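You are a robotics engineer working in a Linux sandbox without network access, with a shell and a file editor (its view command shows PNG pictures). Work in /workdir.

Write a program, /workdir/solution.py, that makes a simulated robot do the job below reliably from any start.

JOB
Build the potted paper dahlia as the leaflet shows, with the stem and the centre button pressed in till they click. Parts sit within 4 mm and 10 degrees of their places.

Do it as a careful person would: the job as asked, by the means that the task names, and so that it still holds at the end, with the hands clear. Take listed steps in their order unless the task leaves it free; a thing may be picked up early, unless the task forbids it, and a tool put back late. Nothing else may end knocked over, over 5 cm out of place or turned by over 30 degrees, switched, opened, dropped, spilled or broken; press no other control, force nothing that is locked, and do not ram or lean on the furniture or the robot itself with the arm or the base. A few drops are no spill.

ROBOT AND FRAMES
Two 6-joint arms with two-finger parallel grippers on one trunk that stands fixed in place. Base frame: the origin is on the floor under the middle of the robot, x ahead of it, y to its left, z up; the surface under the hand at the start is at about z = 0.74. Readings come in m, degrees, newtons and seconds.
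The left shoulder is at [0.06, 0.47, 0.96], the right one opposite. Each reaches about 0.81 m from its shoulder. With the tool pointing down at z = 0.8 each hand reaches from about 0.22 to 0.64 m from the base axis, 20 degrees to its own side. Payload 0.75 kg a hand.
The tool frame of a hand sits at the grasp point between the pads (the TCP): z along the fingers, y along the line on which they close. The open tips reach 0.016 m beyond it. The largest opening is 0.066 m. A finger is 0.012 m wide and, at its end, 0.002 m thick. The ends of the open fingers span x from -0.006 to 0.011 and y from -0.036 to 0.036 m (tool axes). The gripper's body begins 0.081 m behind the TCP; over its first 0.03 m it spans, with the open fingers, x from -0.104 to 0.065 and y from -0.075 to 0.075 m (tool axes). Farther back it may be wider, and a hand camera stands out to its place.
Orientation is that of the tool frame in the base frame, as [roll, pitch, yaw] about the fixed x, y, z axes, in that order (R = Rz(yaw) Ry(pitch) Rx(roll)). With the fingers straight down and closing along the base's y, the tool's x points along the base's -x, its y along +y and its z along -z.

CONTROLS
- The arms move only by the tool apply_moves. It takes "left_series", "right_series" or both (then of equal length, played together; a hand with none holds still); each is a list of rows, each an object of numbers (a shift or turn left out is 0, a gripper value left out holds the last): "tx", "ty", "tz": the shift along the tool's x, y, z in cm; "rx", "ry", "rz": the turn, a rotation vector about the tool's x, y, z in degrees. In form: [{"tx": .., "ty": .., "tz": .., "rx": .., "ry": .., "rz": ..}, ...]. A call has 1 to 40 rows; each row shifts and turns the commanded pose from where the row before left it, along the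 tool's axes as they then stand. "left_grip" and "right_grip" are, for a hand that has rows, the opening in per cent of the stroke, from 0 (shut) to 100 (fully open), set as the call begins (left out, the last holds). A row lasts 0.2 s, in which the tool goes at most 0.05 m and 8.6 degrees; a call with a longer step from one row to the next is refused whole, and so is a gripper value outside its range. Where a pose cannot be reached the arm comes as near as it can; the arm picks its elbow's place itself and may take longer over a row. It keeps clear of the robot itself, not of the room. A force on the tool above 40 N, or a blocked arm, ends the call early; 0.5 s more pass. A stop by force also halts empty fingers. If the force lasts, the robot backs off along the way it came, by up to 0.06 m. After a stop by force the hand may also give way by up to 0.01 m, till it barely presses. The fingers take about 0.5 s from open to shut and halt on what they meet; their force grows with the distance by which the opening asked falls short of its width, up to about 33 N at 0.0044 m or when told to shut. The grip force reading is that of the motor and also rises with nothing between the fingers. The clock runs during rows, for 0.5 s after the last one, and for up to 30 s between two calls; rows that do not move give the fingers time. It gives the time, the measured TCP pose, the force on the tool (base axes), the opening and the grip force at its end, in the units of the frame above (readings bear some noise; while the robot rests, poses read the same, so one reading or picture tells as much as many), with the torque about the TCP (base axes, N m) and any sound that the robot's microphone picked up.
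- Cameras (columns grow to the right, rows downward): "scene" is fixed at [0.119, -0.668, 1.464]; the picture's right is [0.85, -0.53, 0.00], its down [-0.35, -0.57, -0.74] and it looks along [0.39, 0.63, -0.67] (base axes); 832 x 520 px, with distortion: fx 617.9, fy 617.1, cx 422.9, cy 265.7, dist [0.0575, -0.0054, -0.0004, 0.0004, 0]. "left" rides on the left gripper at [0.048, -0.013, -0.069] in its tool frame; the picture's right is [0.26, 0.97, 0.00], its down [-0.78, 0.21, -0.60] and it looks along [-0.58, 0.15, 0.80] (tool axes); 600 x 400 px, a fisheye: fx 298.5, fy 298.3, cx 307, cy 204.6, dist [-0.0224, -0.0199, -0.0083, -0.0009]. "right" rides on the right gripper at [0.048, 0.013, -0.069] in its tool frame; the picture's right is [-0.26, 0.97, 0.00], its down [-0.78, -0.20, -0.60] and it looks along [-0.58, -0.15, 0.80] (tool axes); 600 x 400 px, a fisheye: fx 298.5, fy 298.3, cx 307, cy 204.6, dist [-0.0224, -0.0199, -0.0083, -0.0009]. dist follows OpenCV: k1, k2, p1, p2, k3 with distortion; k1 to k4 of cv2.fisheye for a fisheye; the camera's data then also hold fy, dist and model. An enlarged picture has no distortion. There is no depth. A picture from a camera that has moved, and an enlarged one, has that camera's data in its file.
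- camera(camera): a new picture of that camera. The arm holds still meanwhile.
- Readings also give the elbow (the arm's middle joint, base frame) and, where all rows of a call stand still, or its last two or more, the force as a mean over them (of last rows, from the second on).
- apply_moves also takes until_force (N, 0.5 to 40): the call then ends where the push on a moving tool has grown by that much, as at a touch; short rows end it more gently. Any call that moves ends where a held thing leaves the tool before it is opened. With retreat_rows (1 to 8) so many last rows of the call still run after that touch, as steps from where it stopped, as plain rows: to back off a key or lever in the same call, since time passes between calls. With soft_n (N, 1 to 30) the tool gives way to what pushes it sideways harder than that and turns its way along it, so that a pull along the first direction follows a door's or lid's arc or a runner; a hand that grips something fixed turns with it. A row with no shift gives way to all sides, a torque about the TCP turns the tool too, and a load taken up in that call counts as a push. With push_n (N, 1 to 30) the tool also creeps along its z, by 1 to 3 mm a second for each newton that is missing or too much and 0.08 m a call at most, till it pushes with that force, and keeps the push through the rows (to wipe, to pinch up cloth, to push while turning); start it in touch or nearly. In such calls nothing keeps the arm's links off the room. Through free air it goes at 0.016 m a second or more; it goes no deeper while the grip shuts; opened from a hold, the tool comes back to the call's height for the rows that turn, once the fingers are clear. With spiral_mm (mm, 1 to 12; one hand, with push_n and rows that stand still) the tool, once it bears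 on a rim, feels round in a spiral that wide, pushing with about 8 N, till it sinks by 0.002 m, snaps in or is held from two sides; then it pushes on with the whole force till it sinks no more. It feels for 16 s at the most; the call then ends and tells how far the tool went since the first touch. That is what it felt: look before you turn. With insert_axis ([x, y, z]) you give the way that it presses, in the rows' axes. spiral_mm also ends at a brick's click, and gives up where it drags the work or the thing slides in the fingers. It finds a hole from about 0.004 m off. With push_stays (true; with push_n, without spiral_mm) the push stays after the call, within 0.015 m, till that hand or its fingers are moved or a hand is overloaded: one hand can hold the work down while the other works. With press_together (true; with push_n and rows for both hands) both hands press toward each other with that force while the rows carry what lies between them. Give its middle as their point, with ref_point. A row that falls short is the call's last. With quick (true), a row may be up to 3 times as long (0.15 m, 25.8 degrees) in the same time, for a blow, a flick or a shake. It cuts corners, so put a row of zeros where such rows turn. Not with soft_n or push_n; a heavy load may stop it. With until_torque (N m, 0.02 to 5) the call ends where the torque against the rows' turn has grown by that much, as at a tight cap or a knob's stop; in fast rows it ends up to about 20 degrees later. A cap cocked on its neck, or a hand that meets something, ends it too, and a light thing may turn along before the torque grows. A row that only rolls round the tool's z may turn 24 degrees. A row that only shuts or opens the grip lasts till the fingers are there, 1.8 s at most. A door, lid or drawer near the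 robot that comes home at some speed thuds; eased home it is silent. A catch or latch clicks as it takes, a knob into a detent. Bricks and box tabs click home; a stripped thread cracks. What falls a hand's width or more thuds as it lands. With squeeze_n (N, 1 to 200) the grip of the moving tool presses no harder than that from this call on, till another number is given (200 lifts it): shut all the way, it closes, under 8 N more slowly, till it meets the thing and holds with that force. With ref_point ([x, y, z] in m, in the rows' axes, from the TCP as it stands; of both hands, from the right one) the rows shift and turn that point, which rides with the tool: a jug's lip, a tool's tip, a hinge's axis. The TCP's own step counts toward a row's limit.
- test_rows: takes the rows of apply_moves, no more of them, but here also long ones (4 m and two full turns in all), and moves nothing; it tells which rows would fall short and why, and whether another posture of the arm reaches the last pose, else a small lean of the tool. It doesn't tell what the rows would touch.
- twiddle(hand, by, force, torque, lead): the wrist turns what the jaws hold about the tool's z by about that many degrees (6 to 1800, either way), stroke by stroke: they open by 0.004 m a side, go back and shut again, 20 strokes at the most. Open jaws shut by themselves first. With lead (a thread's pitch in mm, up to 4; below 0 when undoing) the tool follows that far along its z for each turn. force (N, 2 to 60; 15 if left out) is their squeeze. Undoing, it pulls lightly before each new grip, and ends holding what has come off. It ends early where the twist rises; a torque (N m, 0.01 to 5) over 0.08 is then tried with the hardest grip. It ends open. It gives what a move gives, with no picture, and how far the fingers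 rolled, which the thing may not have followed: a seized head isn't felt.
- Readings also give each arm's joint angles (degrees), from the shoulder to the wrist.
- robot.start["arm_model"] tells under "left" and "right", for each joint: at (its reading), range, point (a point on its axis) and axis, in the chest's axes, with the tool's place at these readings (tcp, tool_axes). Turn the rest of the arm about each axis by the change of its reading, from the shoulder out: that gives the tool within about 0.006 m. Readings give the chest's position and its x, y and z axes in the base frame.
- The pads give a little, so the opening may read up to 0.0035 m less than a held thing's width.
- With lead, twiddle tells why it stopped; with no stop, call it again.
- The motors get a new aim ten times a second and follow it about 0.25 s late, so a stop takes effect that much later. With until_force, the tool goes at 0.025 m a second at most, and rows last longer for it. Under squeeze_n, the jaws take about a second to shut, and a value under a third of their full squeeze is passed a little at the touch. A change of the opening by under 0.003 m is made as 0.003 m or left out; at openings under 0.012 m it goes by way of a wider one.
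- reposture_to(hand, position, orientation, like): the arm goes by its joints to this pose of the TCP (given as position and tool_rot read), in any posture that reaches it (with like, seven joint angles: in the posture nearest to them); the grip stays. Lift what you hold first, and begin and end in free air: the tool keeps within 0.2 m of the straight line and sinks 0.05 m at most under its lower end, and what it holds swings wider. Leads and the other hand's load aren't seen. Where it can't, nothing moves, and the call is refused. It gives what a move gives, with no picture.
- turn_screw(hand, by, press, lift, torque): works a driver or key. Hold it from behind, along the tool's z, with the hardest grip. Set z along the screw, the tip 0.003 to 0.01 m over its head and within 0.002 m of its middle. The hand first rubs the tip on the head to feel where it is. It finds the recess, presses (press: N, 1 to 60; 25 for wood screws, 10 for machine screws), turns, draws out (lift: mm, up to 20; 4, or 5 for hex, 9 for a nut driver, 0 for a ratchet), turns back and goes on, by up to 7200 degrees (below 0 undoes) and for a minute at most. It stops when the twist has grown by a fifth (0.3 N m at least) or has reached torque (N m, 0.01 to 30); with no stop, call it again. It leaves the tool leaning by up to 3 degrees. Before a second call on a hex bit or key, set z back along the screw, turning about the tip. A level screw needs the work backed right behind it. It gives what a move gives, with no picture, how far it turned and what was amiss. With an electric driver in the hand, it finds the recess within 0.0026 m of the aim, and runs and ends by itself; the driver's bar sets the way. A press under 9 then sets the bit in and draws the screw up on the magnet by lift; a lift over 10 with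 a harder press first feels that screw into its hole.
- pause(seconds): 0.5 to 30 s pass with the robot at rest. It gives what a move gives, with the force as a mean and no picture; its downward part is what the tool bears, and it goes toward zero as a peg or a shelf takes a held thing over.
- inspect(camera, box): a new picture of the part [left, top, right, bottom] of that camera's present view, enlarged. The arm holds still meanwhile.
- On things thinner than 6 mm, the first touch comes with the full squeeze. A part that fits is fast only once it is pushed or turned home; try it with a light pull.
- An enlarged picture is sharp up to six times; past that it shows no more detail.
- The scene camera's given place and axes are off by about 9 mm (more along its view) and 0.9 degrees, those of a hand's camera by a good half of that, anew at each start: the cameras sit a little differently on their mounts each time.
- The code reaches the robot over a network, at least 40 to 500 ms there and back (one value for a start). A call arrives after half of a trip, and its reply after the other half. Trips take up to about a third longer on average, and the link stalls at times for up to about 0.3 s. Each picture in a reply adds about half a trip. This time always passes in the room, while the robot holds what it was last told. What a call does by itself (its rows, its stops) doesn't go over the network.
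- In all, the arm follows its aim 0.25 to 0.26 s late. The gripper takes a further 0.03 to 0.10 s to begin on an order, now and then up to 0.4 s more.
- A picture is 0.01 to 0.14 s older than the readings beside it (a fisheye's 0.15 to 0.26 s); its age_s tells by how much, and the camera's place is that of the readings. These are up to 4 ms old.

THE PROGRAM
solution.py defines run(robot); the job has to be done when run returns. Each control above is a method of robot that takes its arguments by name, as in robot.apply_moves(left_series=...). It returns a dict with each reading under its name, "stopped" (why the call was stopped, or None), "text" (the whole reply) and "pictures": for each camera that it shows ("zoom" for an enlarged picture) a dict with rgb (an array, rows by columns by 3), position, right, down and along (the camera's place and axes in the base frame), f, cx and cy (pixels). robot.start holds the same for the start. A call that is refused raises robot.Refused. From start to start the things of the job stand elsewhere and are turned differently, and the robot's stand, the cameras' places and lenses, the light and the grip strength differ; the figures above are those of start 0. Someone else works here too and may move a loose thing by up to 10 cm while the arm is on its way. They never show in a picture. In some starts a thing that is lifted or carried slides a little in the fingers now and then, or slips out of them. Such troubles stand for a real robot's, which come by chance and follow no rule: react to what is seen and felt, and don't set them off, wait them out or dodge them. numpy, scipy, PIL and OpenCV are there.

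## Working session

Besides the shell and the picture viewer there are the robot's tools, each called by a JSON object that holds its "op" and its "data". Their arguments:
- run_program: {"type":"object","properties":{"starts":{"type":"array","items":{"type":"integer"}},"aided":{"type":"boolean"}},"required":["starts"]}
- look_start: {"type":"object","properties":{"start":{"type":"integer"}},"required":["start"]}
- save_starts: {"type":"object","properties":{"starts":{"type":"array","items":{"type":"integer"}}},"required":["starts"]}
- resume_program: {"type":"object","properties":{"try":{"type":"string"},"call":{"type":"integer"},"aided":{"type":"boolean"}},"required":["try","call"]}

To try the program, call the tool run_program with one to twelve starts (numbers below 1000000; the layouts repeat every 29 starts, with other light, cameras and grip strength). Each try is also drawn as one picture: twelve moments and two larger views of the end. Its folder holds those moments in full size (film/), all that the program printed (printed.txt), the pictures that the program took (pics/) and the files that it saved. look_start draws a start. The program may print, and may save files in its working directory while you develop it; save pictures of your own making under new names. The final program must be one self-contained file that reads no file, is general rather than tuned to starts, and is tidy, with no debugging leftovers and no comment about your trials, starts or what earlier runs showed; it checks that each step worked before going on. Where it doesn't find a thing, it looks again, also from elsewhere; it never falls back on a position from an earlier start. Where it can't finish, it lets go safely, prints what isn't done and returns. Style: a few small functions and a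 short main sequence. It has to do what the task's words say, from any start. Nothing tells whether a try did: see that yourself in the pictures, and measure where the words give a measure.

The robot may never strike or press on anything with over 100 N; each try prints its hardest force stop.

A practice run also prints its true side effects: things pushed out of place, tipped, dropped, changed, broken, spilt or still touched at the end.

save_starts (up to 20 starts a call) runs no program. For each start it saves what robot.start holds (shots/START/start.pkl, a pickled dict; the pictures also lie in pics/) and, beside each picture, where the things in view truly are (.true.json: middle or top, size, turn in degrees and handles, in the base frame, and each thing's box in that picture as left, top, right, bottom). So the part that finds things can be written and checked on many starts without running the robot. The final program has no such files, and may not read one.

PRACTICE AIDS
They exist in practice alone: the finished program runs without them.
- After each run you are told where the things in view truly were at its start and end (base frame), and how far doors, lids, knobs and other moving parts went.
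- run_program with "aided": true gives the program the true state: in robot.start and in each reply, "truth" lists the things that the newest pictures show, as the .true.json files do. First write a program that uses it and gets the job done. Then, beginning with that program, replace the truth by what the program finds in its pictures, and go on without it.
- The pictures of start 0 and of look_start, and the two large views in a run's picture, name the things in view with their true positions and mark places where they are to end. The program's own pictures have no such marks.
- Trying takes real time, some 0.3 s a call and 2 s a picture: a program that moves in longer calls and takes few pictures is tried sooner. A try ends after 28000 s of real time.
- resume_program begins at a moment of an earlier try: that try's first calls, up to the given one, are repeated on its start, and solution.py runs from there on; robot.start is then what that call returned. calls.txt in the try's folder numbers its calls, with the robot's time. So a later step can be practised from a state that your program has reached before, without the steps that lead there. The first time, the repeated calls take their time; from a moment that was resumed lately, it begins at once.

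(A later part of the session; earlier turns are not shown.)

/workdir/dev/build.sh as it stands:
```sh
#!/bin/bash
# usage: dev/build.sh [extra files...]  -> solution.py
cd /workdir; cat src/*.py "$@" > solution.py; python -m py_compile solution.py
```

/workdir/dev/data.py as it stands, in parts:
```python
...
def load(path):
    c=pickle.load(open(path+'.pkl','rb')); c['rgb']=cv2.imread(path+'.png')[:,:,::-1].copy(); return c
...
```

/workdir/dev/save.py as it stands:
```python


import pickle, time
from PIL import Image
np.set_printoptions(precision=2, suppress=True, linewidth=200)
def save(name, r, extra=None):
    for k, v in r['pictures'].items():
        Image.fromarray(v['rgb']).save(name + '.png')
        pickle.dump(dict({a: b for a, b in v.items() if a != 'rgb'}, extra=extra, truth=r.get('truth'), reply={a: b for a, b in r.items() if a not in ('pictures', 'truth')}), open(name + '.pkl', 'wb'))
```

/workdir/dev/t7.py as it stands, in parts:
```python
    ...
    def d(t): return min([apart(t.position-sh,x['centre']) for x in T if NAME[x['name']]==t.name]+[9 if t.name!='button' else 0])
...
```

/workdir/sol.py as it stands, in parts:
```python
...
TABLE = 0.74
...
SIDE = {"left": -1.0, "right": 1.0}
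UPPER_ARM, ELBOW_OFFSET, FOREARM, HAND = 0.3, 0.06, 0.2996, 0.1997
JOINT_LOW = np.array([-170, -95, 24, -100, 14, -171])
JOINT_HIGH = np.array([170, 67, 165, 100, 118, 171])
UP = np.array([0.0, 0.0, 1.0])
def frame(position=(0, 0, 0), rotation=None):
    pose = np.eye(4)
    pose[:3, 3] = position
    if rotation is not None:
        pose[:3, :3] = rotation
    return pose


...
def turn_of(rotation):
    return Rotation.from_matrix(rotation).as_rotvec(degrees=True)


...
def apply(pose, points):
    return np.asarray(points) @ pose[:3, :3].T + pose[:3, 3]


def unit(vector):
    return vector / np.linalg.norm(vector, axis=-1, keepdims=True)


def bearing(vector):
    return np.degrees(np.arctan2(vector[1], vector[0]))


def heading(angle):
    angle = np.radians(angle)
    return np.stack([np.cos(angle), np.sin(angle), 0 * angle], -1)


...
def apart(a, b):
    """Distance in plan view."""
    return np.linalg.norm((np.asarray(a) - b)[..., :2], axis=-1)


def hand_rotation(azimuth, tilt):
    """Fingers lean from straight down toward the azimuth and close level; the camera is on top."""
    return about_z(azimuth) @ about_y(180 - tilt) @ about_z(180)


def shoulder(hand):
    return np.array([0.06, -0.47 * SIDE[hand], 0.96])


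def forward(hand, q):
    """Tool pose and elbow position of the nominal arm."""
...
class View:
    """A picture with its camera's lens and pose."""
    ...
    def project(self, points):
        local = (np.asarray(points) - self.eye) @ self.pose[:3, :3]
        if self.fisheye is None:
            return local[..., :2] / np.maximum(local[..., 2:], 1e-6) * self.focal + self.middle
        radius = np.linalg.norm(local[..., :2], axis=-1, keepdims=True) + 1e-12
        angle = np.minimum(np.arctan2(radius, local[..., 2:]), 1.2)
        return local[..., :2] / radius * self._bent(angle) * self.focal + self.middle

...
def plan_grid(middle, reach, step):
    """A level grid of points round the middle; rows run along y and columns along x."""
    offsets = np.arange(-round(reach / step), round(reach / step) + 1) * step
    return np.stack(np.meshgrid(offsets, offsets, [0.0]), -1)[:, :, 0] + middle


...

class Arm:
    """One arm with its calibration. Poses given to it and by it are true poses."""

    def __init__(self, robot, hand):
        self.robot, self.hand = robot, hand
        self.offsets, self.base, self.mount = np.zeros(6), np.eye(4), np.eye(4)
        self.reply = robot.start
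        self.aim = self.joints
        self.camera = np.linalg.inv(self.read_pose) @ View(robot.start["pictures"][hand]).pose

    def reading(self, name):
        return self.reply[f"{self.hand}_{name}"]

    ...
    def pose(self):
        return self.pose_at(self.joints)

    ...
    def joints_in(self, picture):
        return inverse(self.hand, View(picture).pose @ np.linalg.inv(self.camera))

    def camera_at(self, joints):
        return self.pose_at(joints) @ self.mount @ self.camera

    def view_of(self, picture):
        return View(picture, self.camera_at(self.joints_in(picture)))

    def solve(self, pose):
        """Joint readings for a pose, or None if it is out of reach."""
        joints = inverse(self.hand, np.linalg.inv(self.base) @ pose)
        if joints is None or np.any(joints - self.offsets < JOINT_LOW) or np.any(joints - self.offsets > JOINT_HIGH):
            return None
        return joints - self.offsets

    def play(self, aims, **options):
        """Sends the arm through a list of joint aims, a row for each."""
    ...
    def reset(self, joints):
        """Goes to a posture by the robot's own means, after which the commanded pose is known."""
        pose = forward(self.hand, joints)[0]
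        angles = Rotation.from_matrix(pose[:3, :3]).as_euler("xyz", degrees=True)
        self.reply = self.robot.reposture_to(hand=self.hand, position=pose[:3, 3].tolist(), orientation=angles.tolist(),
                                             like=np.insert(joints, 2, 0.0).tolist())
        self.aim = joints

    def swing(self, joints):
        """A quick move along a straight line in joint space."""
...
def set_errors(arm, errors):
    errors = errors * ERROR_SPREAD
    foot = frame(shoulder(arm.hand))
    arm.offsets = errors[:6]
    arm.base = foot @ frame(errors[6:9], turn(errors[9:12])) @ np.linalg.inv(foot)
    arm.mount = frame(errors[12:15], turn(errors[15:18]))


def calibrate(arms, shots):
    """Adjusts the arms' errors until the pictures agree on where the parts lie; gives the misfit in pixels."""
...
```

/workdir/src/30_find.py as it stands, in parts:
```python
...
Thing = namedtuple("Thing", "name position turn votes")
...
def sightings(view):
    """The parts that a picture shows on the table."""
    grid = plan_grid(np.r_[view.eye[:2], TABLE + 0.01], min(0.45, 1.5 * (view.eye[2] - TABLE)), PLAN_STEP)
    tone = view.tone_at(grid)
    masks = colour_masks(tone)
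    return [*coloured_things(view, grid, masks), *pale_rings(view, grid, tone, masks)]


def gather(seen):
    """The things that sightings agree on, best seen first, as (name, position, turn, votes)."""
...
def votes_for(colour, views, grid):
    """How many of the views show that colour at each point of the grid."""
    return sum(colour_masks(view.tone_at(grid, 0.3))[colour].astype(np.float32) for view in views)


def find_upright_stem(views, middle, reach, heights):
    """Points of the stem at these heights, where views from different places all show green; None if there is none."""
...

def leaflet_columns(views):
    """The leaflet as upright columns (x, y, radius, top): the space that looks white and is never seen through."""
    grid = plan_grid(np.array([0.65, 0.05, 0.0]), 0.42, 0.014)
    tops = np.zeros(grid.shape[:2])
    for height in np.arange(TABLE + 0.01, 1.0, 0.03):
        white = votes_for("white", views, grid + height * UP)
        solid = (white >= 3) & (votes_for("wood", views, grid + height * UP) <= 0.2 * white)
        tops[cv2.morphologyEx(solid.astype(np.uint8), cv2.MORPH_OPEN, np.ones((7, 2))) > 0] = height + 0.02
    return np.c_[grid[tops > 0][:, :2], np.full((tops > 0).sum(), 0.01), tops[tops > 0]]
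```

View /workdir/view/a.png

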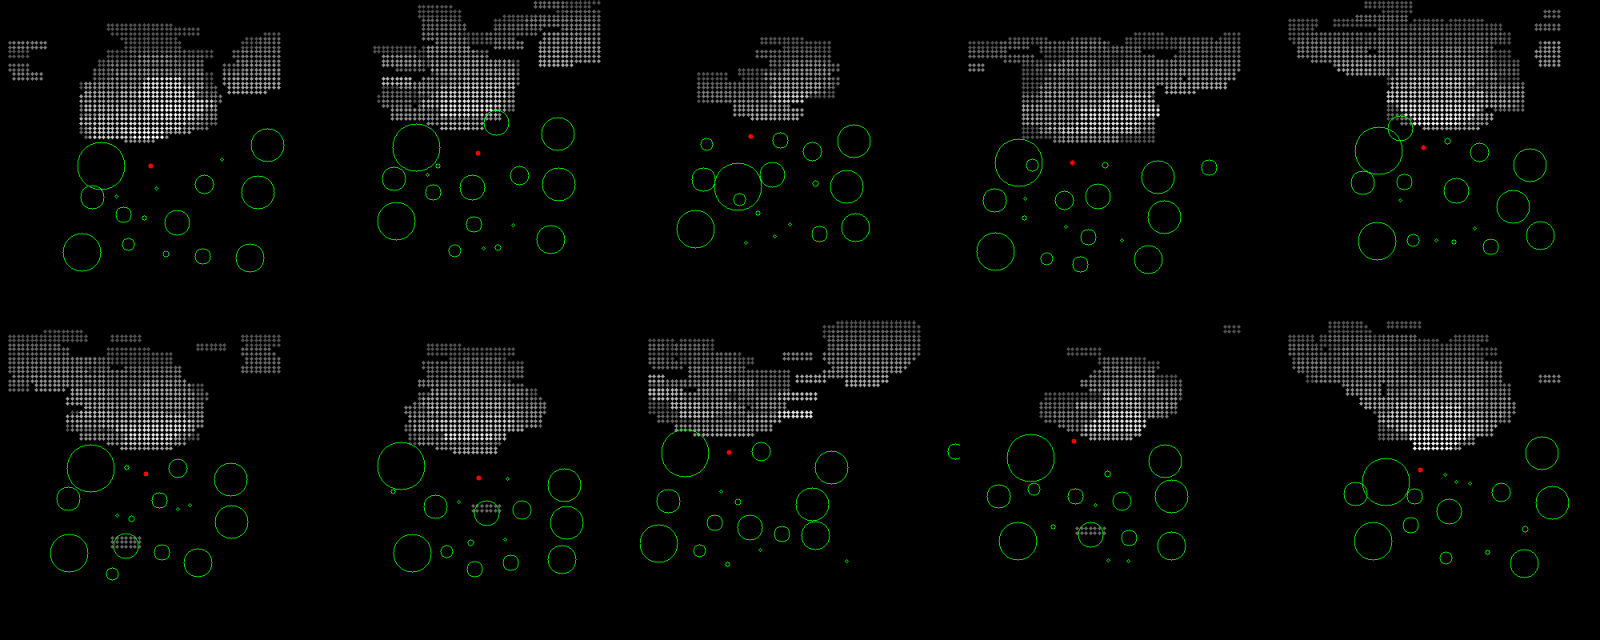

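```bash
cd /workdir && python - <<'E'
p='src/30_find.py'; s=open(p).read()
a=s.index('def leaflet_columns')
s=s[:a]+'''def leaflet_columns(views):
    """The leaning leaflet as upright columns (x, y, radius, top), from the line where wood turns to white."""
    grid = plan_grid(np.array([0.65, 0.05, TABLE]), 0.42, 0.006)
    white, wood = votes_for("white", views, grid), votes_for("wood", views, grid)
    slope = np.stack(np.gradient((white - wood) / (white + wood + 1))[::-1], -1).reshape(-1, 2)
    points, edges = grid.reshape(-1, 3), []
    for angle in range(-48, 49, 3):
        rise = np.maximum(slope @ heading(angle)[:2], 0) ** 2
        lines = (points @ heading(angle) / 0.01 + 100).astype(int)
        on = lines == np.bincount(lines, rise).argmax()
        edges.append((rise[on].sum(), angle, rise[on] @ points[on] / (rise[on].sum() + 1e-9)))
    _, angle, middle = max(edges)
    return np.array([[*(middle + (back + 0.012) * heading(angle) + along * heading(angle + 90))[:2], 0.014, TABLE + 1.73 * (back + 0.012)]
                     for back in np.arange(0, 0.15, 0.02) for along in np.arange(-0.24, 0.25, 0.02)])
'''
open(p,'w').write(s)
p='src/10_geometry.py'; s=open(p).read()
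s=s.replace('JOINT_LOW = np.array([-170, -95, 24, -100, 14, -171])','JOINT_LOW = np.array([-170, -95, 24, -100, 12, -171])').replace('[170, 67, 165','[170, 69.3, 165')
open(p,'w').write(s)
p='src/40_arm.py'; s=open(p).read()
s=s.replace('''class Arm:''','''FRICTION_BAND = np.array([0.8, 2.2, 1.5, 0.9, 1.0, 0.8])  # a little more than a joint's aim can change without moving it
SAG = np.array([0.0, 1.0, 0.5, 0.0, 0.1, 0.0])


class Arm:''')
s=s.replace('''        self.aim = self.joints
        self.camera''','''        self.aim, self.lag = self.joints, SAG
        self.camera''')
s+='''
    def line(self, start, end, step):
        """Joint readings along a straight line between two poses of the same orientation, without the start."""
        count = max(1, int(np.ceil(np.linalg.norm((end - start)[:3, 3]) / step)))
        return [self.solve(start + (end - start) * k / count) for k in range(1, count + 1)]

    def slide(self, start, end, step, **options):
        return self.play([joints - self.lag for joints in self.line(start, end, step)], **options)

    def settle(self, pose, tolerance=0.0005, run_up=0.012):
        """Comes down on a pose until it is met. Every joint arrives from the same side each time, so its lag repeats."""
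        goal, high = self.solve(pose), self.solve(raised(pose, run_up))
        backoff = -np.where(goal - high < -0.01, -1, 1) * FRICTION_BAND
        for _ in range(5):
            path = [high + backoff, high + backoff, high, *self.line(raised(pose, run_up), pose, 0.003), goal]
            self.play([joints - self.lag for joints in path])
            self.lag = self.joints - self.aim
            miss = (self.pose - pose)[:3, 3]
            print("   settle", miss * 1000, self.lag)
            if np.linalg.norm(miss * (1, 1, 0.6)) < tolerance:
                break

    def grip(self, opening, **options):
        return self.play([self.aim] * 2, **{f"{self.hand}_grip": min(100.0, 100 * opening / 0.066)}, **options)

    def look(self):
        return self.view_of(self.robot.camera(camera=self.hand)["pictures"][self.hand])

    def zoom(self, point, reach):
        """An enlarged picture of the surroundings of a point."""
        view = View(self.robot.start["pictures"][self.hand], self.camera_at(self.joints))
        half = np.clip(reach / np.linalg.norm(point - view.eye) * view.focal[0], 50, 190)
        middle = np.clip(view.project(point), half, np.array(view.rgb.shape[1::-1]) - half)
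        box = np.r_[middle - half, middle + half].round().astype(int).tolist()
        self.picture = self.robot.inspect(camera=self.hand, box=box)
        return self.view_of(self.picture["pictures"]["zoom"])
'''
open(p,'w').write(s)
p='src/10_geometry.py'; s=open(p).read()
s=s.replace('''def unit(''','''def raised(pose, height):
    return frame(height * UP) @ pose


def unit(''')
open(p,'w').write(s)
E
cat > src/60_plan.py <<'E'


# ---------------------------------------------------------------- room for the hand

PINCH = np.array([-0.002, 0.0, 0.016])  # the fingertips' lowest corner, in tool axes
TRAVEL = 1.02
# the hand as balls (x, y, z, radius) in tool axes: fingers, body, wrist and the two cameras
HAND_BALLS = np.array([(0, y * 0.024, -0.02, 0.014) for y in (-1, 1)] + [(0, y * 0.032, -0.055, 0.022) for y in (-1, 1)]
                      + [(0, y * 0.025, -0.1, 0.029) for y in (-2, -1, 0, 1, 2)] + [(0, 0, -0.15, 0.042), (0, 0, -0.2, 0.042)]
                      + [(-0.05, 0, -0.115, 0.024), (-0.09, -0.01, -0.117, 0.025), (-0.09, 0.01, -0.117, 0.025), (0.05, 0, -0.08, 0.027)])


def hand_pose(point, azimuth, tilt):
    """The pose that brings the fingertips to a point."""
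    return frame(point, hand_rotation(azimuth, tilt)) @ frame(-PINCH)


def clearance(arm, pose, columns):
    """How far hand and forearm stay from upright columns (x, y, radius, top) when they come down to a pose."""
    wrist, elbow = pose[:3, 3] - HAND * pose[:3, 2], forward(arm.hand, arm.solve(pose))[1]
    points = np.vstack([apply(pose, HAND_BALLS[:, :3]), np.linspace(wrist, elbow, 7)[1:]])
    radii = np.r_[HAND_BALLS[:, 3], [0.042] * 6]
    beside = np.maximum(apart(points[:, None], columns[:, :3]) - columns[:, 2], 0)
    above = np.maximum(points[:, 2:] - columns[:, 3], 0)
    return np.min(np.hypot(beside, above) - radii[:, None])
E
cat > dev/common.py <<'E'
import os
SURVEY = [(0.30, 0.14, 1.03, -20, 26), (0.38, 0.30, 1.08, -55, 42), (0.55, 0.28, 1.03, -25, 32), (0.45, 0.08, 1.05, -45, 40),
          (0.32, 0.12, 1.03, 60, 24), (0.36, 0.02, 1.08, 25, 46), (0.53, 0.12, 1.04, 50, 30), (0.48, 0.28, 1.03, 20, 40), (0.28, 0.28, 1.04, 35, 35)]
def posture(arm, x, y, z, skew, tilt):
    p = np.array([x, -SIDE[arm.hand] * y, z])
    return arm.solve(frame(p, hand_rotation(bearing(p - shoulder(arm.hand)) - SIDE[arm.hand] * skew, tilt)))
def rest(a): a.swing(posture(a, 0.22, 0.36, 1.06, -25 if a.aim[5] > 0 else 25, 20))
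def boot(robot):
    arms = [Arm(robot, h) for h in SIDE]
    key = '/workdir/dev/cache_%d_%d.pkl' % tuple(np.round(np.array(robot.start['left_position'][:2]) * 1e4))
    for a in arms: a.reset(posture(a, 0.22, 0.36, 1.06, -25, 20))
    if os.path.exists(key):
        x, things, stem, leaflet = pickle.load(open(key, 'rb'))
        for a, e in zip(arms, np.split(x[:36], 2)): set_errors(a, e)
        return arms, [Thing(*t) for t in things], stem, leaflet
    shots = []
    for a in arms:
        for n, s in enumerate(SURVEY):
            a.swing(posture(a, *s)); r = robot.camera(camera=a.hand); save(f'{a.hand}_{n}', r); shots.append((a, r['pictures'][a.hand]))
        rest(a)
    print('misfit', calibrate(arms, shots))
    V = [a.view_of(p) for a, p in shots]
    things = gather([g for v in V for g in sightings(v)])
    things = [t for t in things if t.votes > 2]
    stem = find_upright_stem(V, np.array([.5, .05]), .4, [.81, .86, .91, .95]); leaflet = leaflet_columns(V)
    try: pickle.dump((calibrate.debug[0], [tuple(t) for t in things], stem, leaflet), open(key, 'wb'))
    except Exception as e: print('no cache', e); pickle.dump((calibrate.debug[0], [tuple(t) for t in things], stem, leaflet), open(os.path.basename(key), 'wb'))
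    return arms, things, stem, leaflet
def keep(name, a, **extra):
    save(name, a.picture, dict(extra, cam=a.camera_at(a.joints_in(a.picture['pictures']['zoom'])), pose=a.pose, hand=a.hand, gap=a.reading('finger_gap')))
E
cat > dev/e9.py <<'E'
GR = {'felt disc': (0.054, 0.003, 0.011), 'sleeve': (0.014, 0.009, 0.02), 'button': (0.016, 0.008, 0.018), 'stamen ring': (0.022, 0.002, 0.010)}
def run(robot):
    arms, things, stem, leaflet = boot(robot)
    pot = [t for t in things if t.name == 'pot'][0].position
    cols = np.vstack([leaflet, [*stem[1][:2], 0.008, 0.97], [*stem[0][:2], 0.04, 0.775], [*pot[:2], 0.045, 0.79]])
    jobs = []
    for k, t in enumerate(things):
        if t.name == 'pot': continue
        hub, gh, top = GR.get(t.name, (0.016, 0.004, 0.010))
        p = np.r_[t.position[:2], TABLE + gh]; opts = []
        for a in arms:
            for sk in range(10, 60, 5):
                az = bearing(p - shoulder(a.hand)) - SIDE[a.hand] * sk
                P = hand_pose(p, az, 35)
                if a.solve(P) is None or a.solve(raised(P, TRAVEL - p[2])) is None: continue
                if clearance(a, P, cols) > 0.015: opts.append((abs(sk - 25) / 200 + apart(p, shoulder(a.hand)), a.hand, az))
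        if opts: jobs.append((min(opts)[1], k, t, hub, top, hand_pose(p, min(opts)[2], 35)))
        else: print('no way', t.name)
    for a in arms:
        for hand, k, t, hub, top, P in jobs:
            if hand != a.hand: continue
            n = '%02d_%s' % (k, t.name.split()[0]); print(n, hand, a.reply['time'])
            topp = np.r_[t.position[:2], TABLE + top]; pin = apply(P, PINCH)
            high, hover = raised(P, TRAVEL - pin[2]), raised(P, TABLE + 0.03 - pin[2])
            a.lag = SAG; a.swing(a.solve(high) - SAG)
            a.grip(hub + 0.009)
            a.slide(high, raised(hover, 0.012), 0.04); a.settle(hover)
            a.zoom(topp, 0.03 if hub < .03 else .04); keep(n + '_a', a, point=topp, name=t.name)
            a.slide(hover, P, 0.004); print('   down', (a.pose - P)[:3, 3] * 1000, a.reading('ft_force'), a.reply['stopped'])
            a.zoom(topp, 0.03 if hub < .03 else .04); keep(n + '_b', a, point=topp, name=t.name)
            a.grip(0, squeeze_n=8); print('   shut', a.reading('finger_gap'), a.reading('grasp_force'), (a.pose - P)[:3, 3] * 1000)
            a.slide(P, raised(P, 0.06), 0.015); print('   up', a.reading('finger_gap'), a.reply['stopped'])
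            held = apply(a.pose @ np.linalg.inv(P), topp)
            a.zoom(held, 0.015 if hub < .03 else .035); keep(n + '_c', a, point=held, name=t.name)
            a.zoom(held, 0.07); keep(n + '_d', a, point=held, name=t.name)
            a.slide(raised(P, 0.06), raised(P, 0.012), 0.02); a.slide(raised(P, 0.012), raised(P, 0.0005), 0.004)
            a.grip(hub + 0.009); a.slide(P, high, 0.04)
        rest(a)
    print(a.reply['time'])
E
dev/build.sh dev/save.py dev/common.py dev/e9.py; cat src/*.py > sol.py; python dev/t7.py >/dev/null
```

```text
(no output)
```

{"op": "run_program", "data": {"starts": [0,5]}}

```text
start 0: the program crashed; ended at 99 s after 49 calls; force stops 0; side effects: none; picture: runs/011_start0/film.png
truly, at the start (base frame, m): weighted clay pot middle [0.351, -0.052, 0.765], turned -2.0 degrees; felt soil disc middle [0.247, -0.132, 0.745], turned 86.0 degrees; stem sleeve middle [0.457, 0.013, 0.75], turned -96.0 degrees; large leaf pair middle [0.528, 0.186, 0.746], turned 98.0 degrees; stem sleeve middle [0.548, -0.19, 0.75], turned 26.0 degrees; small leaf pair middle [0.447, -0.303, 0.746], turned -60.0 degrees; stem sleeve middle [0.431, 0.137, 0.75], turned 134.0 degrees; star calyx middle [0.284, 0.098, 0.746], turned -65.0 degrees; crimson petal ring middle [0.257, 0.244, 0.745], turned 74.0 degrees; dark pink petal ring middle [0.595, -0.333, 0.746], turned -95.0 degrees; rose pink petal ring middle [0.242, -0.28, 0.748], turned -51.0 degrees; coral petal ring middle [0.43, 0.212, 0.749], turned -1.0 degrees; peach petal ring middle [0.472, -0.137, 0.749], turned 12.0 degrees; cream petal ring middle [0.376, 0.116, 0.749], turned -10.0 degrees; stamen ring middle [0.255, -0.017, 0.745], turned -139.0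 degrees; flower stem middle [0.529, 0.032, 0.858], turned 12.0 degrees
truly, at the end (base frame, m): weighted clay pot middle [0.351, -0.052, 0.765], turned -2.0 degrees; felt soil disc middle [0.247, -0.132, 0.745], turned 86.0 degrees; stem sleeve middle [0.457, 0.013, 0.75], turned -96.0 degrees; large leaf pair middle [0.528, 0.186, 0.746], turned 98.0 degrees; stem sleeve middle [0.548, -0.19, 0.75], turned 26.0 degrees; small leaf pair middle [0.447, -0.303, 0.746], turned -60.0 degrees; stem sleeve middle [0.431, 0.137, 0.75], turned 134.0 degrees; star calyx middle [0.284, 0.098, 0.746], turned -65.0 degrees; crimson petal ring middle [0.257, 0.244, 0.745], turned 74.0 degrees; dark pink petal ring middle [0.595, -0.333, 0.746], turned -95.0 degrees; rose pink petal ring middle [0.242, -0.28, 0.748], turned -51.0 degrees; coral petal ring middle [0.43, 0.212, 0.749], turned -1.0 degrees; peach petal ring middle [0.472, -0.137, 0.749], turned 12.0 degrees; cream petal ring middle [0.376, 0.116, 0.749], turned -10.0 degrees; stamen ring middle [0.255, -0.017, 0.745], turned -139.0 degrees; flower stem middle [0.529, 0.032, 0.858], turned 12.0 degrees
misfit 0.5009019544718176
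00_sleeve left 32.9
   settle [0.97 1.17 3.71] [-0.2   0.51  0.6   0.78  0.33 -0.67]
   settle [-0.83 -0.39 -0.1 ] [ 0.01  0.5   0.76 -0.17  0.34  0.42]
   settle [ 0.07 -2.01  0.71] [ 0.03  0.6   0.39  0.41  0.3  -0.52]
   settle [-0.71  1.9  -0.89] [ 0.07  0.48  0.84 -0.22  0.34  0.37]
   settle [ 0.47 -1.21  1.51] [ 0.03  0.44  0.56  0.39  0.36 -0.4 ]
Traceback (most recent call last):
  File "solution.py", line 611, in run
    a.zoom(topp, 0.03 if hub < .03 else .04); keep(n + '_a', a, point=topp, name=t.name)
                                              ~~~~^^^^^^^^^^^^^^^^^^^^^^^^^^^^^^^^^^^^^^
TypeError: keep() got multiple values for argument 'name'

start 5: the program crashed; ended at 97 s after 49 calls; force stops 0; side effects: none; picture: runs/011_start5/film.png
truly, at the start (base frame, m): weighted clay pot middle [0.341, 0.105, 0.765], turned -173.0 degrees; felt soil disc middle [0.323, -0.006, 0.745], turned -92.0 degrees; stem sleeve middle [0.469, -0.093, 0.75], turned 84.0 degrees; large leaf pair middle [0.584, 0.219, 0.746], turned -101.0 degrees; stem sleeve middle [0.437, 0.134, 0.75], turned 104.0 degrees; small leaf pair middle [0.419, -0.222, 0.746], turned -91.0 degrees; stem sleeve middle [0.456, -0.056, 0.75], turned -106.0 degrees; star calyx middle [0.251, 0.149, 0.746], turned -178.0 degrees; crimson petal ring middle [0.319, 0.284, 0.745], turned -8.0 degrees; dark pink petal ring middle [0.551, -0.22, 0.746], turned -44.0 degrees; rose pink petal ring middle [0.29, -0.117, 0.748], turned -59.0 degrees; coral petal ring middle [0.488, 0.288, 0.749], turned -179.0 degrees; peach petal ring middle [0.585, -0.055, 0.749], turned 100.0 degrees; cream petal ring middle [0.485, 0.003, 0.749], turned -1.0 degrees; stamen ring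 middle [0.426, 0.09, 0.745], turned -169.0 degrees; flower stem middle [0.569, 0.046, 0.858], turned 9.0 degrees
truly, at the end (base frame, m): weighted clay pot middle [0.341, 0.105, 0.765], turned -173.0 degrees; felt soil disc middle [0.323, -0.006, 0.745], turned -92.0 degrees; stem sleeve middle [0.469, -0.093, 0.75], turned 84.0 degrees; large leaf pair middle [0.584, 0.219, 0.746], turned -101.0 degrees; stem sleeve middle [0.437, 0.134, 0.75], turned 104.0 degrees; small leaf pair middle [0.419, -0.222, 0.746], turned -91.0 degrees; stem sleeve middle [0.456, -0.056, 0.75], turned -106.0 degrees; star calyx middle [0.251, 0.149, 0.746], turned -178.0 degrees; crimson petal ring middle [0.319, 0.284, 0.745], turned -8.0 degrees; dark pink petal ring middle [0.551, -0.22, 0.746], turned -44.0 degrees; rose pink petal ring middle [0.29, -0.117, 0.748], turned -59.0 degrees; coral petal ring middle [0.488, 0.288, 0.749], turned -179.0 degrees; peach petal ring middle [0.585, -0.055, 0.749], turned 100.0 degrees; cream petal ring middle [0.485, 0.003, 0.749], turned -1.0 degrees; stamen ring middle [0.426, 0.09, 0.745], turned -169.0 degrees; flower stem middle [0.569, 0.046, 0.858], turned 9.0 degrees
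misfit 0.3327778423501843
no way sleeve
no way stamen ring
no way button
07_calyx left 35.4
   settle [-0.88 -1.17 31.21] [  0.13  -5.21   0.48  12.2    0.56 -13.12]
   settle [-0.8  -1.46 31.31] [  0.21 -11.44   0.46  24.31   0.91 -26.19]
   settle [-0.69 -1.66 31.42] [  0.29 -17.66   0.38  36.49   1.28 -39.36]
   settle [-0.49 -1.97 31.32] [  0.35 -23.82   0.23  48.69   1.64 -52.57]
   settle [-0.39 -2.07 31.32] [  0.4  -29.96   0.05  60.9    1.99 -65.8 ]
Traceback (most recent call last):
  File "solution.py", line 611, in run
    a.zoom(topp, 0.03 if hub < .03 else .04); keep(n + '_a', a, point=topp, name=t.name)
                                              ~~~~^^^^^^^^^^^^^^^^^^^^^^^^^^^^^^^^^^^^^^
TypeError: keep() got multiple values for argument 'name'
```

View /workdir/runs/011_start5/film.png

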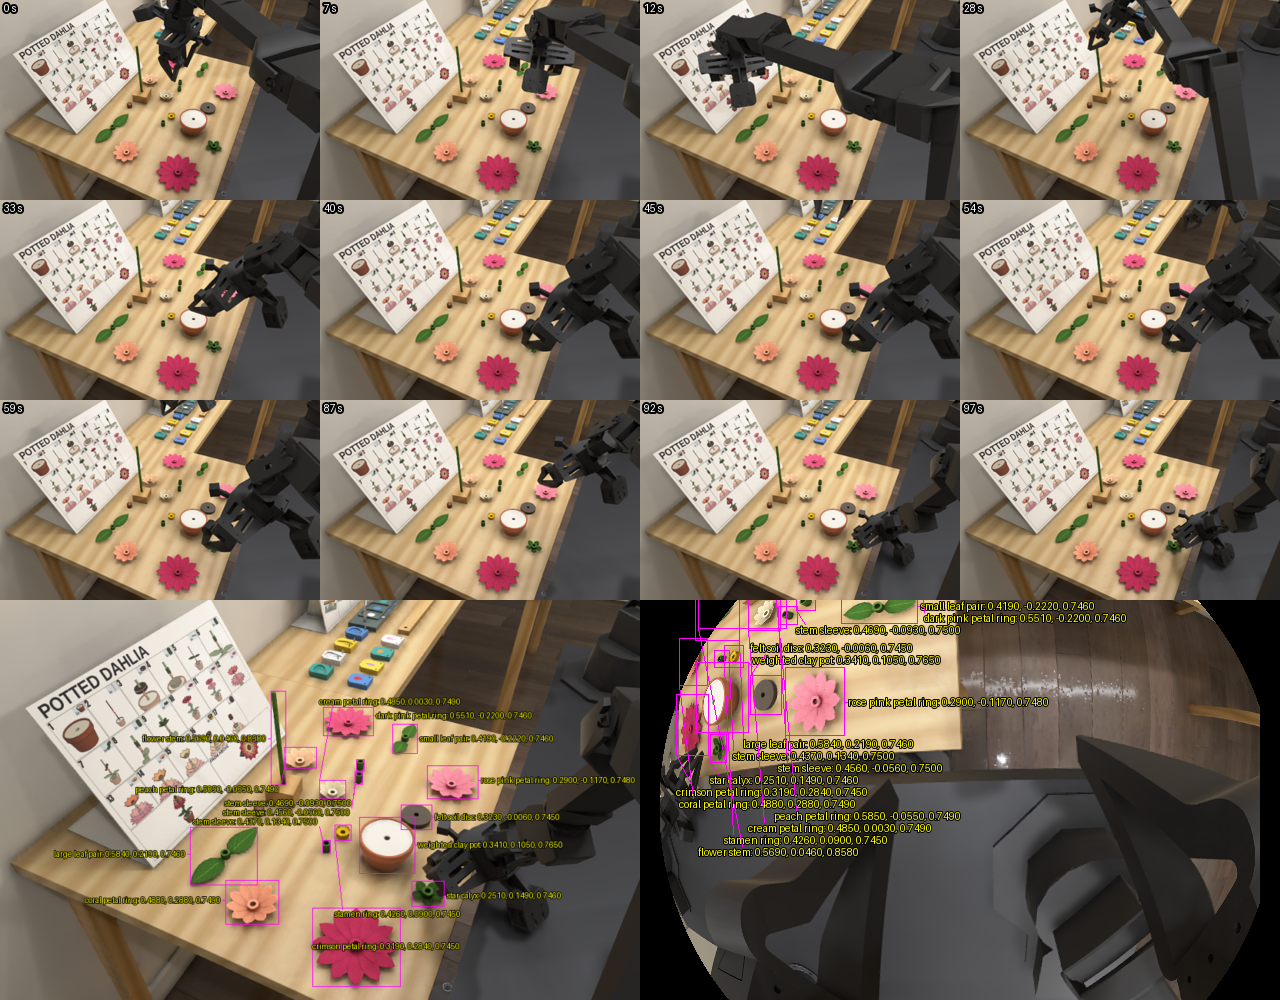

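```bash
cd /workdir && ls dev/cache* runs/011_start5/*.pkl | head -5; tail -12 runs/011_start5/calls.txt
```

```text
dev/cache_3317_1219.pkl
dev/cache_3646_2037.pkl
runs/011_start5/left_0.pkl
runs/011_start5/left_1.pkl
runs/011_start5/left_2.pkl
38 64.0 s apply_moves
39 64.2 s camera
40 66.0 s apply_moves
41 86.5 s apply_moves
42 87.9 s apply_moves
43 89.8 s apply_moves
44 92.3 s apply_moves
45 93.5 s apply_moves
46 94.5 s apply_moves
47 95.4 s apply_moves
48 96.3 s apply_moves
49 96.6 s inspect
```

```bash
cd /workdir && sed -i 's/^def keep(name, a, \*\*extra):/def keep(label, a, **extra):/; s/    save(name, a.picture,/    save(label, a.picture,/' dev/common.py && cat > dev/e10.py <<'E'
def rows_of(a, aims):
    poses = [forward(a.hand, j)[0] for j in [a.aim, *aims]]
    steps = [np.linalg.inv(x) @ y for x, y in zip(poses, poses[1:])]
    return [dict(zip(("tx", "ty", "tz", "rx", "ry", "rz"), np.r_[100 * s[:3, 3], turn_of(s[:3, :3])].tolist())) for s in steps]
def run(robot):
    arms, things, stem, leaflet = boot(robot)
    a = arms[0]; rest(a); a.swing(posture(a, .3, .2, 1.04, 25, 35)); log = []
    for x in (.2, .25, .3):
        for y in (0, .15, .3, .42):
            for sk in (15, 40, 70):
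                p = np.array([x, y, .744]); P = hand_pose(p, bearing(p - shoulder('left')) + sk, 35)
                L = [a.solve(raised(P, .27))] + a.line(raised(P, .27), P, 0.01)
                if any(l is None for l in L): continue
                r = robot.test_rows(left_series=rows_of(a, L)); log.append((x, y, sk, r['text']))
    pickle.dump(log, open('log.pkl', 'wb'))
    t = things[0]; p = np.r_[t.position[:2], .79]; out = []
    for sk in (25, 45):
        P = hand_pose(p, bearing(p - shoulder('left')) + sk, 35)
        a.swing(a.solve(raised(P, .23)) - SAG); a.slide(raised(P, .23), raised(P, .012), .04)
        goal, high = a.solve(P), a.solve(raised(P, .012)); back = -np.where(goal - high < -0.01, -1, 1) * FRICTION_BAND
        out.append(('goal', goal, goal - high))
        for d in [0] * 3 + [(0, 0, 0, .5, 0, -.5)] * 2 + [(0, 0, 0, -.5, 0, .5)] * 2 + [(.2, 0, 0, 0, 0, 0)] * 2 + [0]:
            a.play([j - SAG + d for j in [high + back, high + back, high, *a.line(raised(P, .012), P, .003), goal]])
            out.append((sk, a.joints - goal, (a.pose - P)[:3, 3] * 1000, d))
        a.slide(P, raised(P, .23), .04)
    open('out.txt', 'w').write('\n'.join(' '.join(map(str, o)) for o in out) + '\n' + a.reply['text'])
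E
dev/build.sh dev/save.py dev/common.py dev/e10.py
```

```text
(no output)
```

{"op": "run_program", "data": {"starts": [0]}}

```text
start 0: the program ran to its end; ended at 79 s after 52 calls; force stops 0; side effects: none; picture: runs/012_start0/film.png
truly, at the start (base frame, m): weighted clay pot middle [0.351, -0.052, 0.765], turned -2.0 degrees; felt soil disc middle [0.247, -0.132, 0.745], turned 86.0 degrees; stem sleeve middle [0.457, 0.013, 0.75], turned -96.0 degrees; large leaf pair middle [0.528, 0.186, 0.746], turned 98.0 degrees; stem sleeve middle [0.548, -0.19, 0.75], turned 26.0 degrees; small leaf pair middle [0.447, -0.303, 0.746], turned -60.0 degrees; stem sleeve middle [0.431, 0.137, 0.75], turned 134.0 degrees; star calyx middle [0.284, 0.098, 0.746], turned -65.0 degrees; crimson petal ring middle [0.257, 0.244, 0.745], turned 74.0 degrees; dark pink petal ring middle [0.595, -0.333, 0.746], turned -95.0 degrees; rose pink petal ring middle [0.242, -0.28, 0.748], turned -51.0 degrees; coral petal ring middle [0.43, 0.212, 0.749], turned -1.0 degrees; peach petal ring middle [0.472, -0.137, 0.749], turned 12.0 degrees; cream petal ring middle [0.376, 0.116, 0.749], turned -10.0 degrees; stamen ring middle [0.255, -0.017, 0.745], turned -139.0 degrees; flower stem middle [0.529, 0.032, 0.858], turned 12.0 degrees
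truly, at the end (base frame, m): weighted clay pot middle [0.351, -0.052, 0.765], turned -2.0 degrees; felt soil disc middle [0.247, -0.132, 0.745], turned 86.0 degrees; stem sleeve middle [0.457, 0.013, 0.75], turned -96.0 degrees; large leaf pair middle [0.528, 0.186, 0.746], turned 98.0 degrees; stem sleeve middle [0.548, -0.19, 0.75], turned 26.0 degrees; small leaf pair middle [0.447, -0.303, 0.746], turned -60.0 degrees; stem sleeve middle [0.431, 0.137, 0.75], turned 134.0 degrees; star calyx middle [0.284, 0.098, 0.746], turned -65.0 degrees; crimson petal ring middle [0.257, 0.244, 0.745], turned 74.0 degrees; dark pink petal ring middle [0.595, -0.333, 0.746], turned -95.0 degrees; rose pink petal ring middle [0.242, -0.28, 0.748], turned -51.0 degrees; coral petal ring middle [0.43, 0.212, 0.749], turned -1.0 degrees; peach petal ring middle [0.472, -0.137, 0.749], turned 12.0 degrees; cream petal ring middle [0.376, 0.116, 0.749], turned -10.0 degrees; stamen ring middle [0.255, -0.017, 0.745], turned -139.0 degrees; flower stem middle [0.529, 0.032, 0.858], turned 12.0 degrees
```

```bash
cd /workdir/runs/012_start0 && cat out.txt; python -c "
import pickle
for l in pickle.load(open('log.pkl','rb')): print(l[:3],l[3][:230].replace('\n',' | '))"
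```

```text
goal [  54.79   44.11   79.21  -36.11   31.72 -122.17] [ 0.01  1.31  0.12 -1.35 -1.18  1.58]
25 [-0.15 -0.72 -0.3   0.06  0.03 -0.04] [ 3.17 -1.82  9.29] 0
25 [-0.05 -0.58 -0.41  0.2   0.06 -0.15] [ 2.28 -2.72  8.39] 0
25 [-0.04 -0.41 -0.55 -0.05  0.23  0.24] [ 2.77 -2.42  7.47] 0
25 [ 0.03 -0.44 -0.46  0.55  0.   -0.44] [ 1.1  -3.52  7.01] (0, 0, 0, 0.5, 0, -0.5)
25 [ 0.02 -0.49 -0.21  0.16  0.19  0.03] [ 0.98 -1.62  6.06] (0, 0, 0, 0.5, 0, -0.5)
25 [-0.1  -0.45 -0.58  0.15  0.17  0.01] [ 3.08 -2.52  7.99] (0, 0, 0, -0.5, 0, 0.5)
25 [ 0.01 -0.43 -0.51 -0.51  0.19  0.52] [ 2.94 -2.52  7.84] (0, 0, 0, -0.5, 0, 0.5)
25 [ 0.2  -0.39 -0.68  0.19  0.2  -0.04] [ 0.87 -4.82  7.88] (0.2, 0, 0, 0, 0, 0)
25 [ 0.23 -0.41 -0.24 -0.18 -0.18  0.35] [-0.15 -4.11  6.07] (0.2, 0, 0, 0, 0, 0)
25 [ 0.19 -0.24 -0.56 -0.3   0.57  0.68] [ 1.05 -2.42  5.61] 0
goal [  58.26   49.29   68.79  -40.29   48.29 -101.55] [ 0.01  1.23  0.13 -0.79 -1.06  1.17]
45 [ 0.02 -0.37 -0.47  0.45 -0.04 -0.09] [ 0.74 -3.4   5.95] 0
45 [ 0.02 -0.24 -0.57  0.3  -0.06  0.19] [ 1.14 -3.59  5.45] 0
45 [-0.05 -0.05 -0.82  0.69  0.18 -0.32] [ 1.26 -3.1   4.26] 0
45 [ 0.08 -0.11 -1.03  1.21  0.53 -0.69] [-0.33 -4.13  5.17] (0, 0, 0, 0.5, 0, -0.5)
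45 [-0.09  0.01 -1.06  1.09  0.2  -0.62] [ 1.28 -3.92  4.39] (0, 0, 0, 0.5, 0, -0.5)
45 [ 0.   -0.06 -0.69  0.18  0.22  0.2 ] [ 1.54 -2.59  4.32] (0, 0, 0, -0.5, 0, 0.5)
45 [ 0.18 -0.05 -1.07  0.15  0.38  0.35] [ 1.13 -4.9   6.31] (0, 0, 0, -0.5, 0, 0.5)
45 [ 0.37  0.16 -1.29  0.73  0.78 -0.05] [-1.45 -5.61  4.41] (0.2, 0, 0, 0, 0, 0)
45 [ 0.33  0.1  -1.27  0.52  0.67  0.2 ] [-0.66 -5.71  5.31] (0.2, 0, 0, 0, 0, 0)
45 [ 0.1   0.15 -1.14  0.49  0.26  0.2 ] [ 1.05 -4.8   4.24] 0
time: 78.7
left_position: [0.454, 0.0127, 1.0227]
left_tool_rot: [-177.9, -34.4, -3.8]
left_ft_force: [-1.2, 2.5, -1.2]
left_moment: [-0.06, -0.1, -0.06]
left_finger_gap: 0.0659
left_grasp_force: 0.0
left_joint angles: [58.4, 40.1, 0.0, 42.9, -29.4, 78.7, -123.7]
left_elbow: [0.185, 0.267, 1.1509]
right_position: [0.2191, -0.3607, 1.0566]
right_tool_rot: [-179.6, -19.5, 59.5]
right_ft_force: [0.0, -0.8, 1.1]
right_moment: [0.0, -0.02, -0.01]
right_finger_gap: 0.0659
right_grasp_force: 0.0
right_joint angles: [22.0, -43.3, 0.0, 128.4, 12.2, 79.7, 141.8]
right_elbow: [-0.0909, -0.5311, 1.2189]
left joints allow a turn about the tool's z of: [50.0, -290.0]
chest position: [-0.0, 0.0, 0.9601]
chest axes: [[1.0, 0.0, 0.0], [0.0, 1.0, 0.0], [0.0, 0.0, 1.0]](0.2, 0, 15) left hand would fall short: row 19, 20, 21, 22, 23, 24, 25, 26, 27, 28 (row 19: the arm would meet the robot's body; short by 0.004 m and 0.0 degrees; no clear posture reaches the last pose from here)
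(0.2, 0, 40) left hand would fall short: row 20, 21, 22, 23, 24, 25, 26, 27, 28 (row 20: the arm would meet the robot's body; short by 0.005 m and 0.0 degrees; no clear posture reaches the last pose from here)
(0.2, 0, 70) left hand would fall short: row 22, 23, 24, 25, 26, 27, 28 (row 22: the arm would meet the robot's body; short by 0.012 m and 0.0 degrees; no clear posture reaches the last pose from here)
(0.2, 0.15, 40) left hand would fall short: row 21, 22, 23, 24, 25, 26, 27, 28 (row 21: the arm would meet the robot's body; short by 0.011 m and 0.0 degrees; no clear posture reaches the last pose from here)
(0.2, 0.15, 70) left hand would fall short: row 22, 23, 24, 25, 26, 27, 28 (row 22: the arm would meet the robot's body; short by 0.012 m and 0.0 degrees; no clear posture reaches the last pose from here)
(0.2, 0.3, 70) left hand would fall short: row 21, 22, 23, 24, 25, 26, 27, 28 (row 21: the arm would meet the robot's body; short by 0.009 m and 0.0 degrees; no clear posture reaches the last pose from here)
(0.2, 0.42, 70) left hand would fall short: row 15, 16, 17, 18, 19, 20, 21, 22, 23, 24, 25, 26, 27, 28 (row 15: the arm would meet the robot's body; short by 0.01 m and 0.0 degrees; no clear posture reaches the last pose from here)
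(0.25, 0, 15) left hand would fall short: row 23, 24, 25, 26, 27, 28 (row 23: the arm would meet the robot's body; short by 0.009 m and 0.0 degrees; no clear posture reaches the last pose from here; it does with the tool turned by [-14.0, 20.0,
(0.25, 0, 40) left hand would fall short: row 23, 24, 25, 26, 27, 28 (row 23: the arm would meet the robot's body; short by 0.009 m and 0.0 degrees; no clear posture reaches the last pose from here; it does with the tool turned by [14.0, 27.0, 
(0.25, 0, 70) left hand would fall short: row 23, 24, 25, 26, 27, 28 (row 23: the arm would meet the robot's body; short by 0.009 m and 0.0 degrees; no clear posture reaches the last pose from here; it does with the tool turned by [-1.0, 30.0, 
(0.25, 0.15, 40) left hand would fall short: row 23, 24, 25, 26, 27, 28 (row 23: the arm would meet the robot's body; short by 0.01 m and 0.0 degrees; no clear posture reaches the last pose from here; it does with the tool turned by [10.0, 28.0, 0
(0.25, 0.15, 70) left hand would fall short: row 23, 24, 25, 26, 27, 28 (row 23: the arm would meet the robot's body; short by 0.01 m and 0.0 degrees; no clear posture reaches the last pose from here; it does with the tool turned by [-5.0, 29.0, 0
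(0.25, 0.3, 70) left hand would fall short: row 23, 24, 25, 26, 27, 28 (row 23: the arm would meet the robot's body; short by 0.011 m and 0.0 degrees; no clear posture reaches the last pose from here; it does with the tool turned by [-14.0, 27.0,
(0.25, 0.42, 70) left hand would fall short: row 21, 22, 23, 24, 25, 26, 27, 28 (row 21: the arm would meet the robot's body; short by 0.006 m and 0.0 degrees; no clear posture reaches the last pose from here; it does with the tool turned by [14.0
(0.3, 0, 15) left hand would fall short: row 24, 25, 26, 27, 28 (row 24: the arm would meet the robot's body; short by 0.006 m and 0.0 degrees; no clear posture reaches the last pose from here; it does with the tool turned by [-14.0, -1.0, -6.
(0.3, 0, 40) left hand would fall short: row 23, 24, 25, 26, 27, 28 (row 23: the arm would meet the robot's body; short by 0.009 m and 0.0 degrees; no clear posture reaches the last pose from here; it does with the tool turned by [-8.0, 26.0, 
(0.3, 0, 70) left hand would fall short: row 23, 24, 25, 26, 27, 28 (row 23: the arm would meet the robot's body; short by 0.009 m and 0.0 degrees; no clear posture reaches the last pose from here; it does with the tool turned by [-4.0, 30.0, 
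(0.3, 0.15, 40) left hand would fall short: row 23, 24, 25, 26, 27, 28 (row 23: the arm would meet the robot's body; short by 0.01 m and 0.0 degrees; no clear posture reaches the last pose from here; it does with the tool turned by [7.0, 29.0, 0.
(0.3, 0.15, 70) left hand would fall short: row 23, 24, 25, 26, 27, 28 (row 23: the arm would meet the robot's body; short by 0.01 m and 0.0 degrees; no clear posture reaches the last pose from here; it does with the tool turned by [-9.0, 29.0, 0
(0.3, 0.3, 70) left hand would fall short: row 23, 24, 25, 26, 27, 28 (row 23: the arm would meet the robot's body; short by 0.01 m and 0.0 degrees; no clear posture reaches the last pose from here; it does with the tool turned by [20.0, 14.0, 1
(0.3, 0.42, 70) every row is in reach
```

```bash
cd /workdir
cat > dev/e11.py <<'E'
def run(robot):
    arms, things, stem, leaflet = boot(robot)
    a = arms[0]; p = np.array([.44, .07, 1.0]); out = []
    P = hand_pose(p, bearing(p - shoulder('left')) - 25, 35)
    goal, high = a.solve(P), a.solve(raised(P, .012)); back = -np.where(goal - high < -0.01, -1, 1) * FRICTION_BAND
    down = [*a.line(raised(P, .012), P, .003), goal]
    a.swing(high - SAG); a.play([j - SAG for j in down])
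    def note(tag):
        r = a.read_pose; g = forward('left', goal)[0]
        out.append((tag, a.joints - goal, (r - g)[:3, 3] * 1000, turn_of(g[:3, :3].T @ r[:3, :3])))
    note('first')
    for tag, path in (('zero', [goal]), ('updown', [a.solve(raised(P, .03)), high] + down), ('back123', [high + back * [1, 1, 1, 0, 0, 0]] * 2 + [high] + down),
                      ('back', [high + back] * 2 + [high] + down), ('zero', [goal])):
        for k in range(7):
            a.play([j - SAG for j in path]); note(tag)
    for k in range(4):
        a.reset(high - SAG); a.play([j - SAG for j in [high + back] * 2 + [high] + down]); note('reset')
    open('out.txt', 'w').write('\n'.join(' '.join(map(str, o)) for o in out))
E
dev/build.sh dev/save.py dev/common.py dev/e11.py
```

```text
(no output)
```

{"op": "run_program", "data": {"starts": [0]}}

```text
start 0: the program ran to its end; ended at 84 s after 47 calls; force stops 0; side effects: none; picture: runs/013_start0/film.png
truly, at the start (base frame, m): weighted clay pot middle [0.351, -0.052, 0.765], turned -2.0 degrees; felt soil disc middle [0.247, -0.132, 0.745], turned 86.0 degrees; stem sleeve middle [0.457, 0.013, 0.75], turned -96.0 degrees; large leaf pair middle [0.528, 0.186, 0.746], turned 98.0 degrees; stem sleeve middle [0.548, -0.19, 0.75], turned 26.0 degrees; small leaf pair middle [0.447, -0.303, 0.746], turned -60.0 degrees; stem sleeve middle [0.431, 0.137, 0.75], turned 134.0 degrees; star calyx middle [0.284, 0.098, 0.746], turned -65.0 degrees; crimson petal ring middle [0.257, 0.244, 0.745], turned 74.0 degrees; dark pink petal ring middle [0.595, -0.333, 0.746], turned -95.0 degrees; rose pink petal ring middle [0.242, -0.28, 0.748], turned -51.0 degrees; coral petal ring middle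 [0.43, 0.212, 0.749], turned -1.0 degrees; peach petal ring middle [0.472, -0.137, 0.749], turned 12.0 degrees; cream petal ring middle [0.376, 0.116, 0.749], turned -10.0 degrees; stamen ring middle [0.255, -0.017, 0.745], turned -139.0 degrees; flower stem middle [0.529, 0.032, 0.858], turned 12.0 degrees
truly, at the end (base frame, m): weighted clay pot middle [0.351, -0.052, 0.765], turned -2.0 degrees; felt soil disc middle [0.247, -0.132, 0.745], turned 86.0 degrees; stem sleeve middle [0.457, 0.013, 0.75], turned -96.0 degrees; large leaf pair middle [0.528, 0.186, 0.746], turned 98.0 degrees; stem sleeve middle [0.548, -0.19, 0.75], turned 26.0 degrees; small leaf pair middle [0.447, -0.303, 0.746], turned -60.0 degrees; stem sleeve middle [0.431, 0.137, 0.75], turned 134.0 degrees; star calyx middle [0.284, 0.098, 0.746], turned -65.0 degrees; crimson petal ring middle [0.257, 0.244, 0.745], turned 74.0 degrees; dark pink petal ring middle [0.595, -0.333, 0.746], turned -95.0 degrees; rose pink petal ring middle [0.242, -0.28, 0.748], turned -51.0 degrees; coral petal ring middle [0.43, 0.212, 0.749], turned -1.0 degrees; peach petal ring middle [0.472, -0.137, 0.749], turned 12.0 degrees; cream petal ring middle [0.376, 0.116, 0.749], turned -10.0 degrees; stamen ring middle [0.255, -0.017, 0.745], turned -139.0 degrees; flower stem middle [0.529, 0.032, 0.858], turned 12.0 degrees
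```

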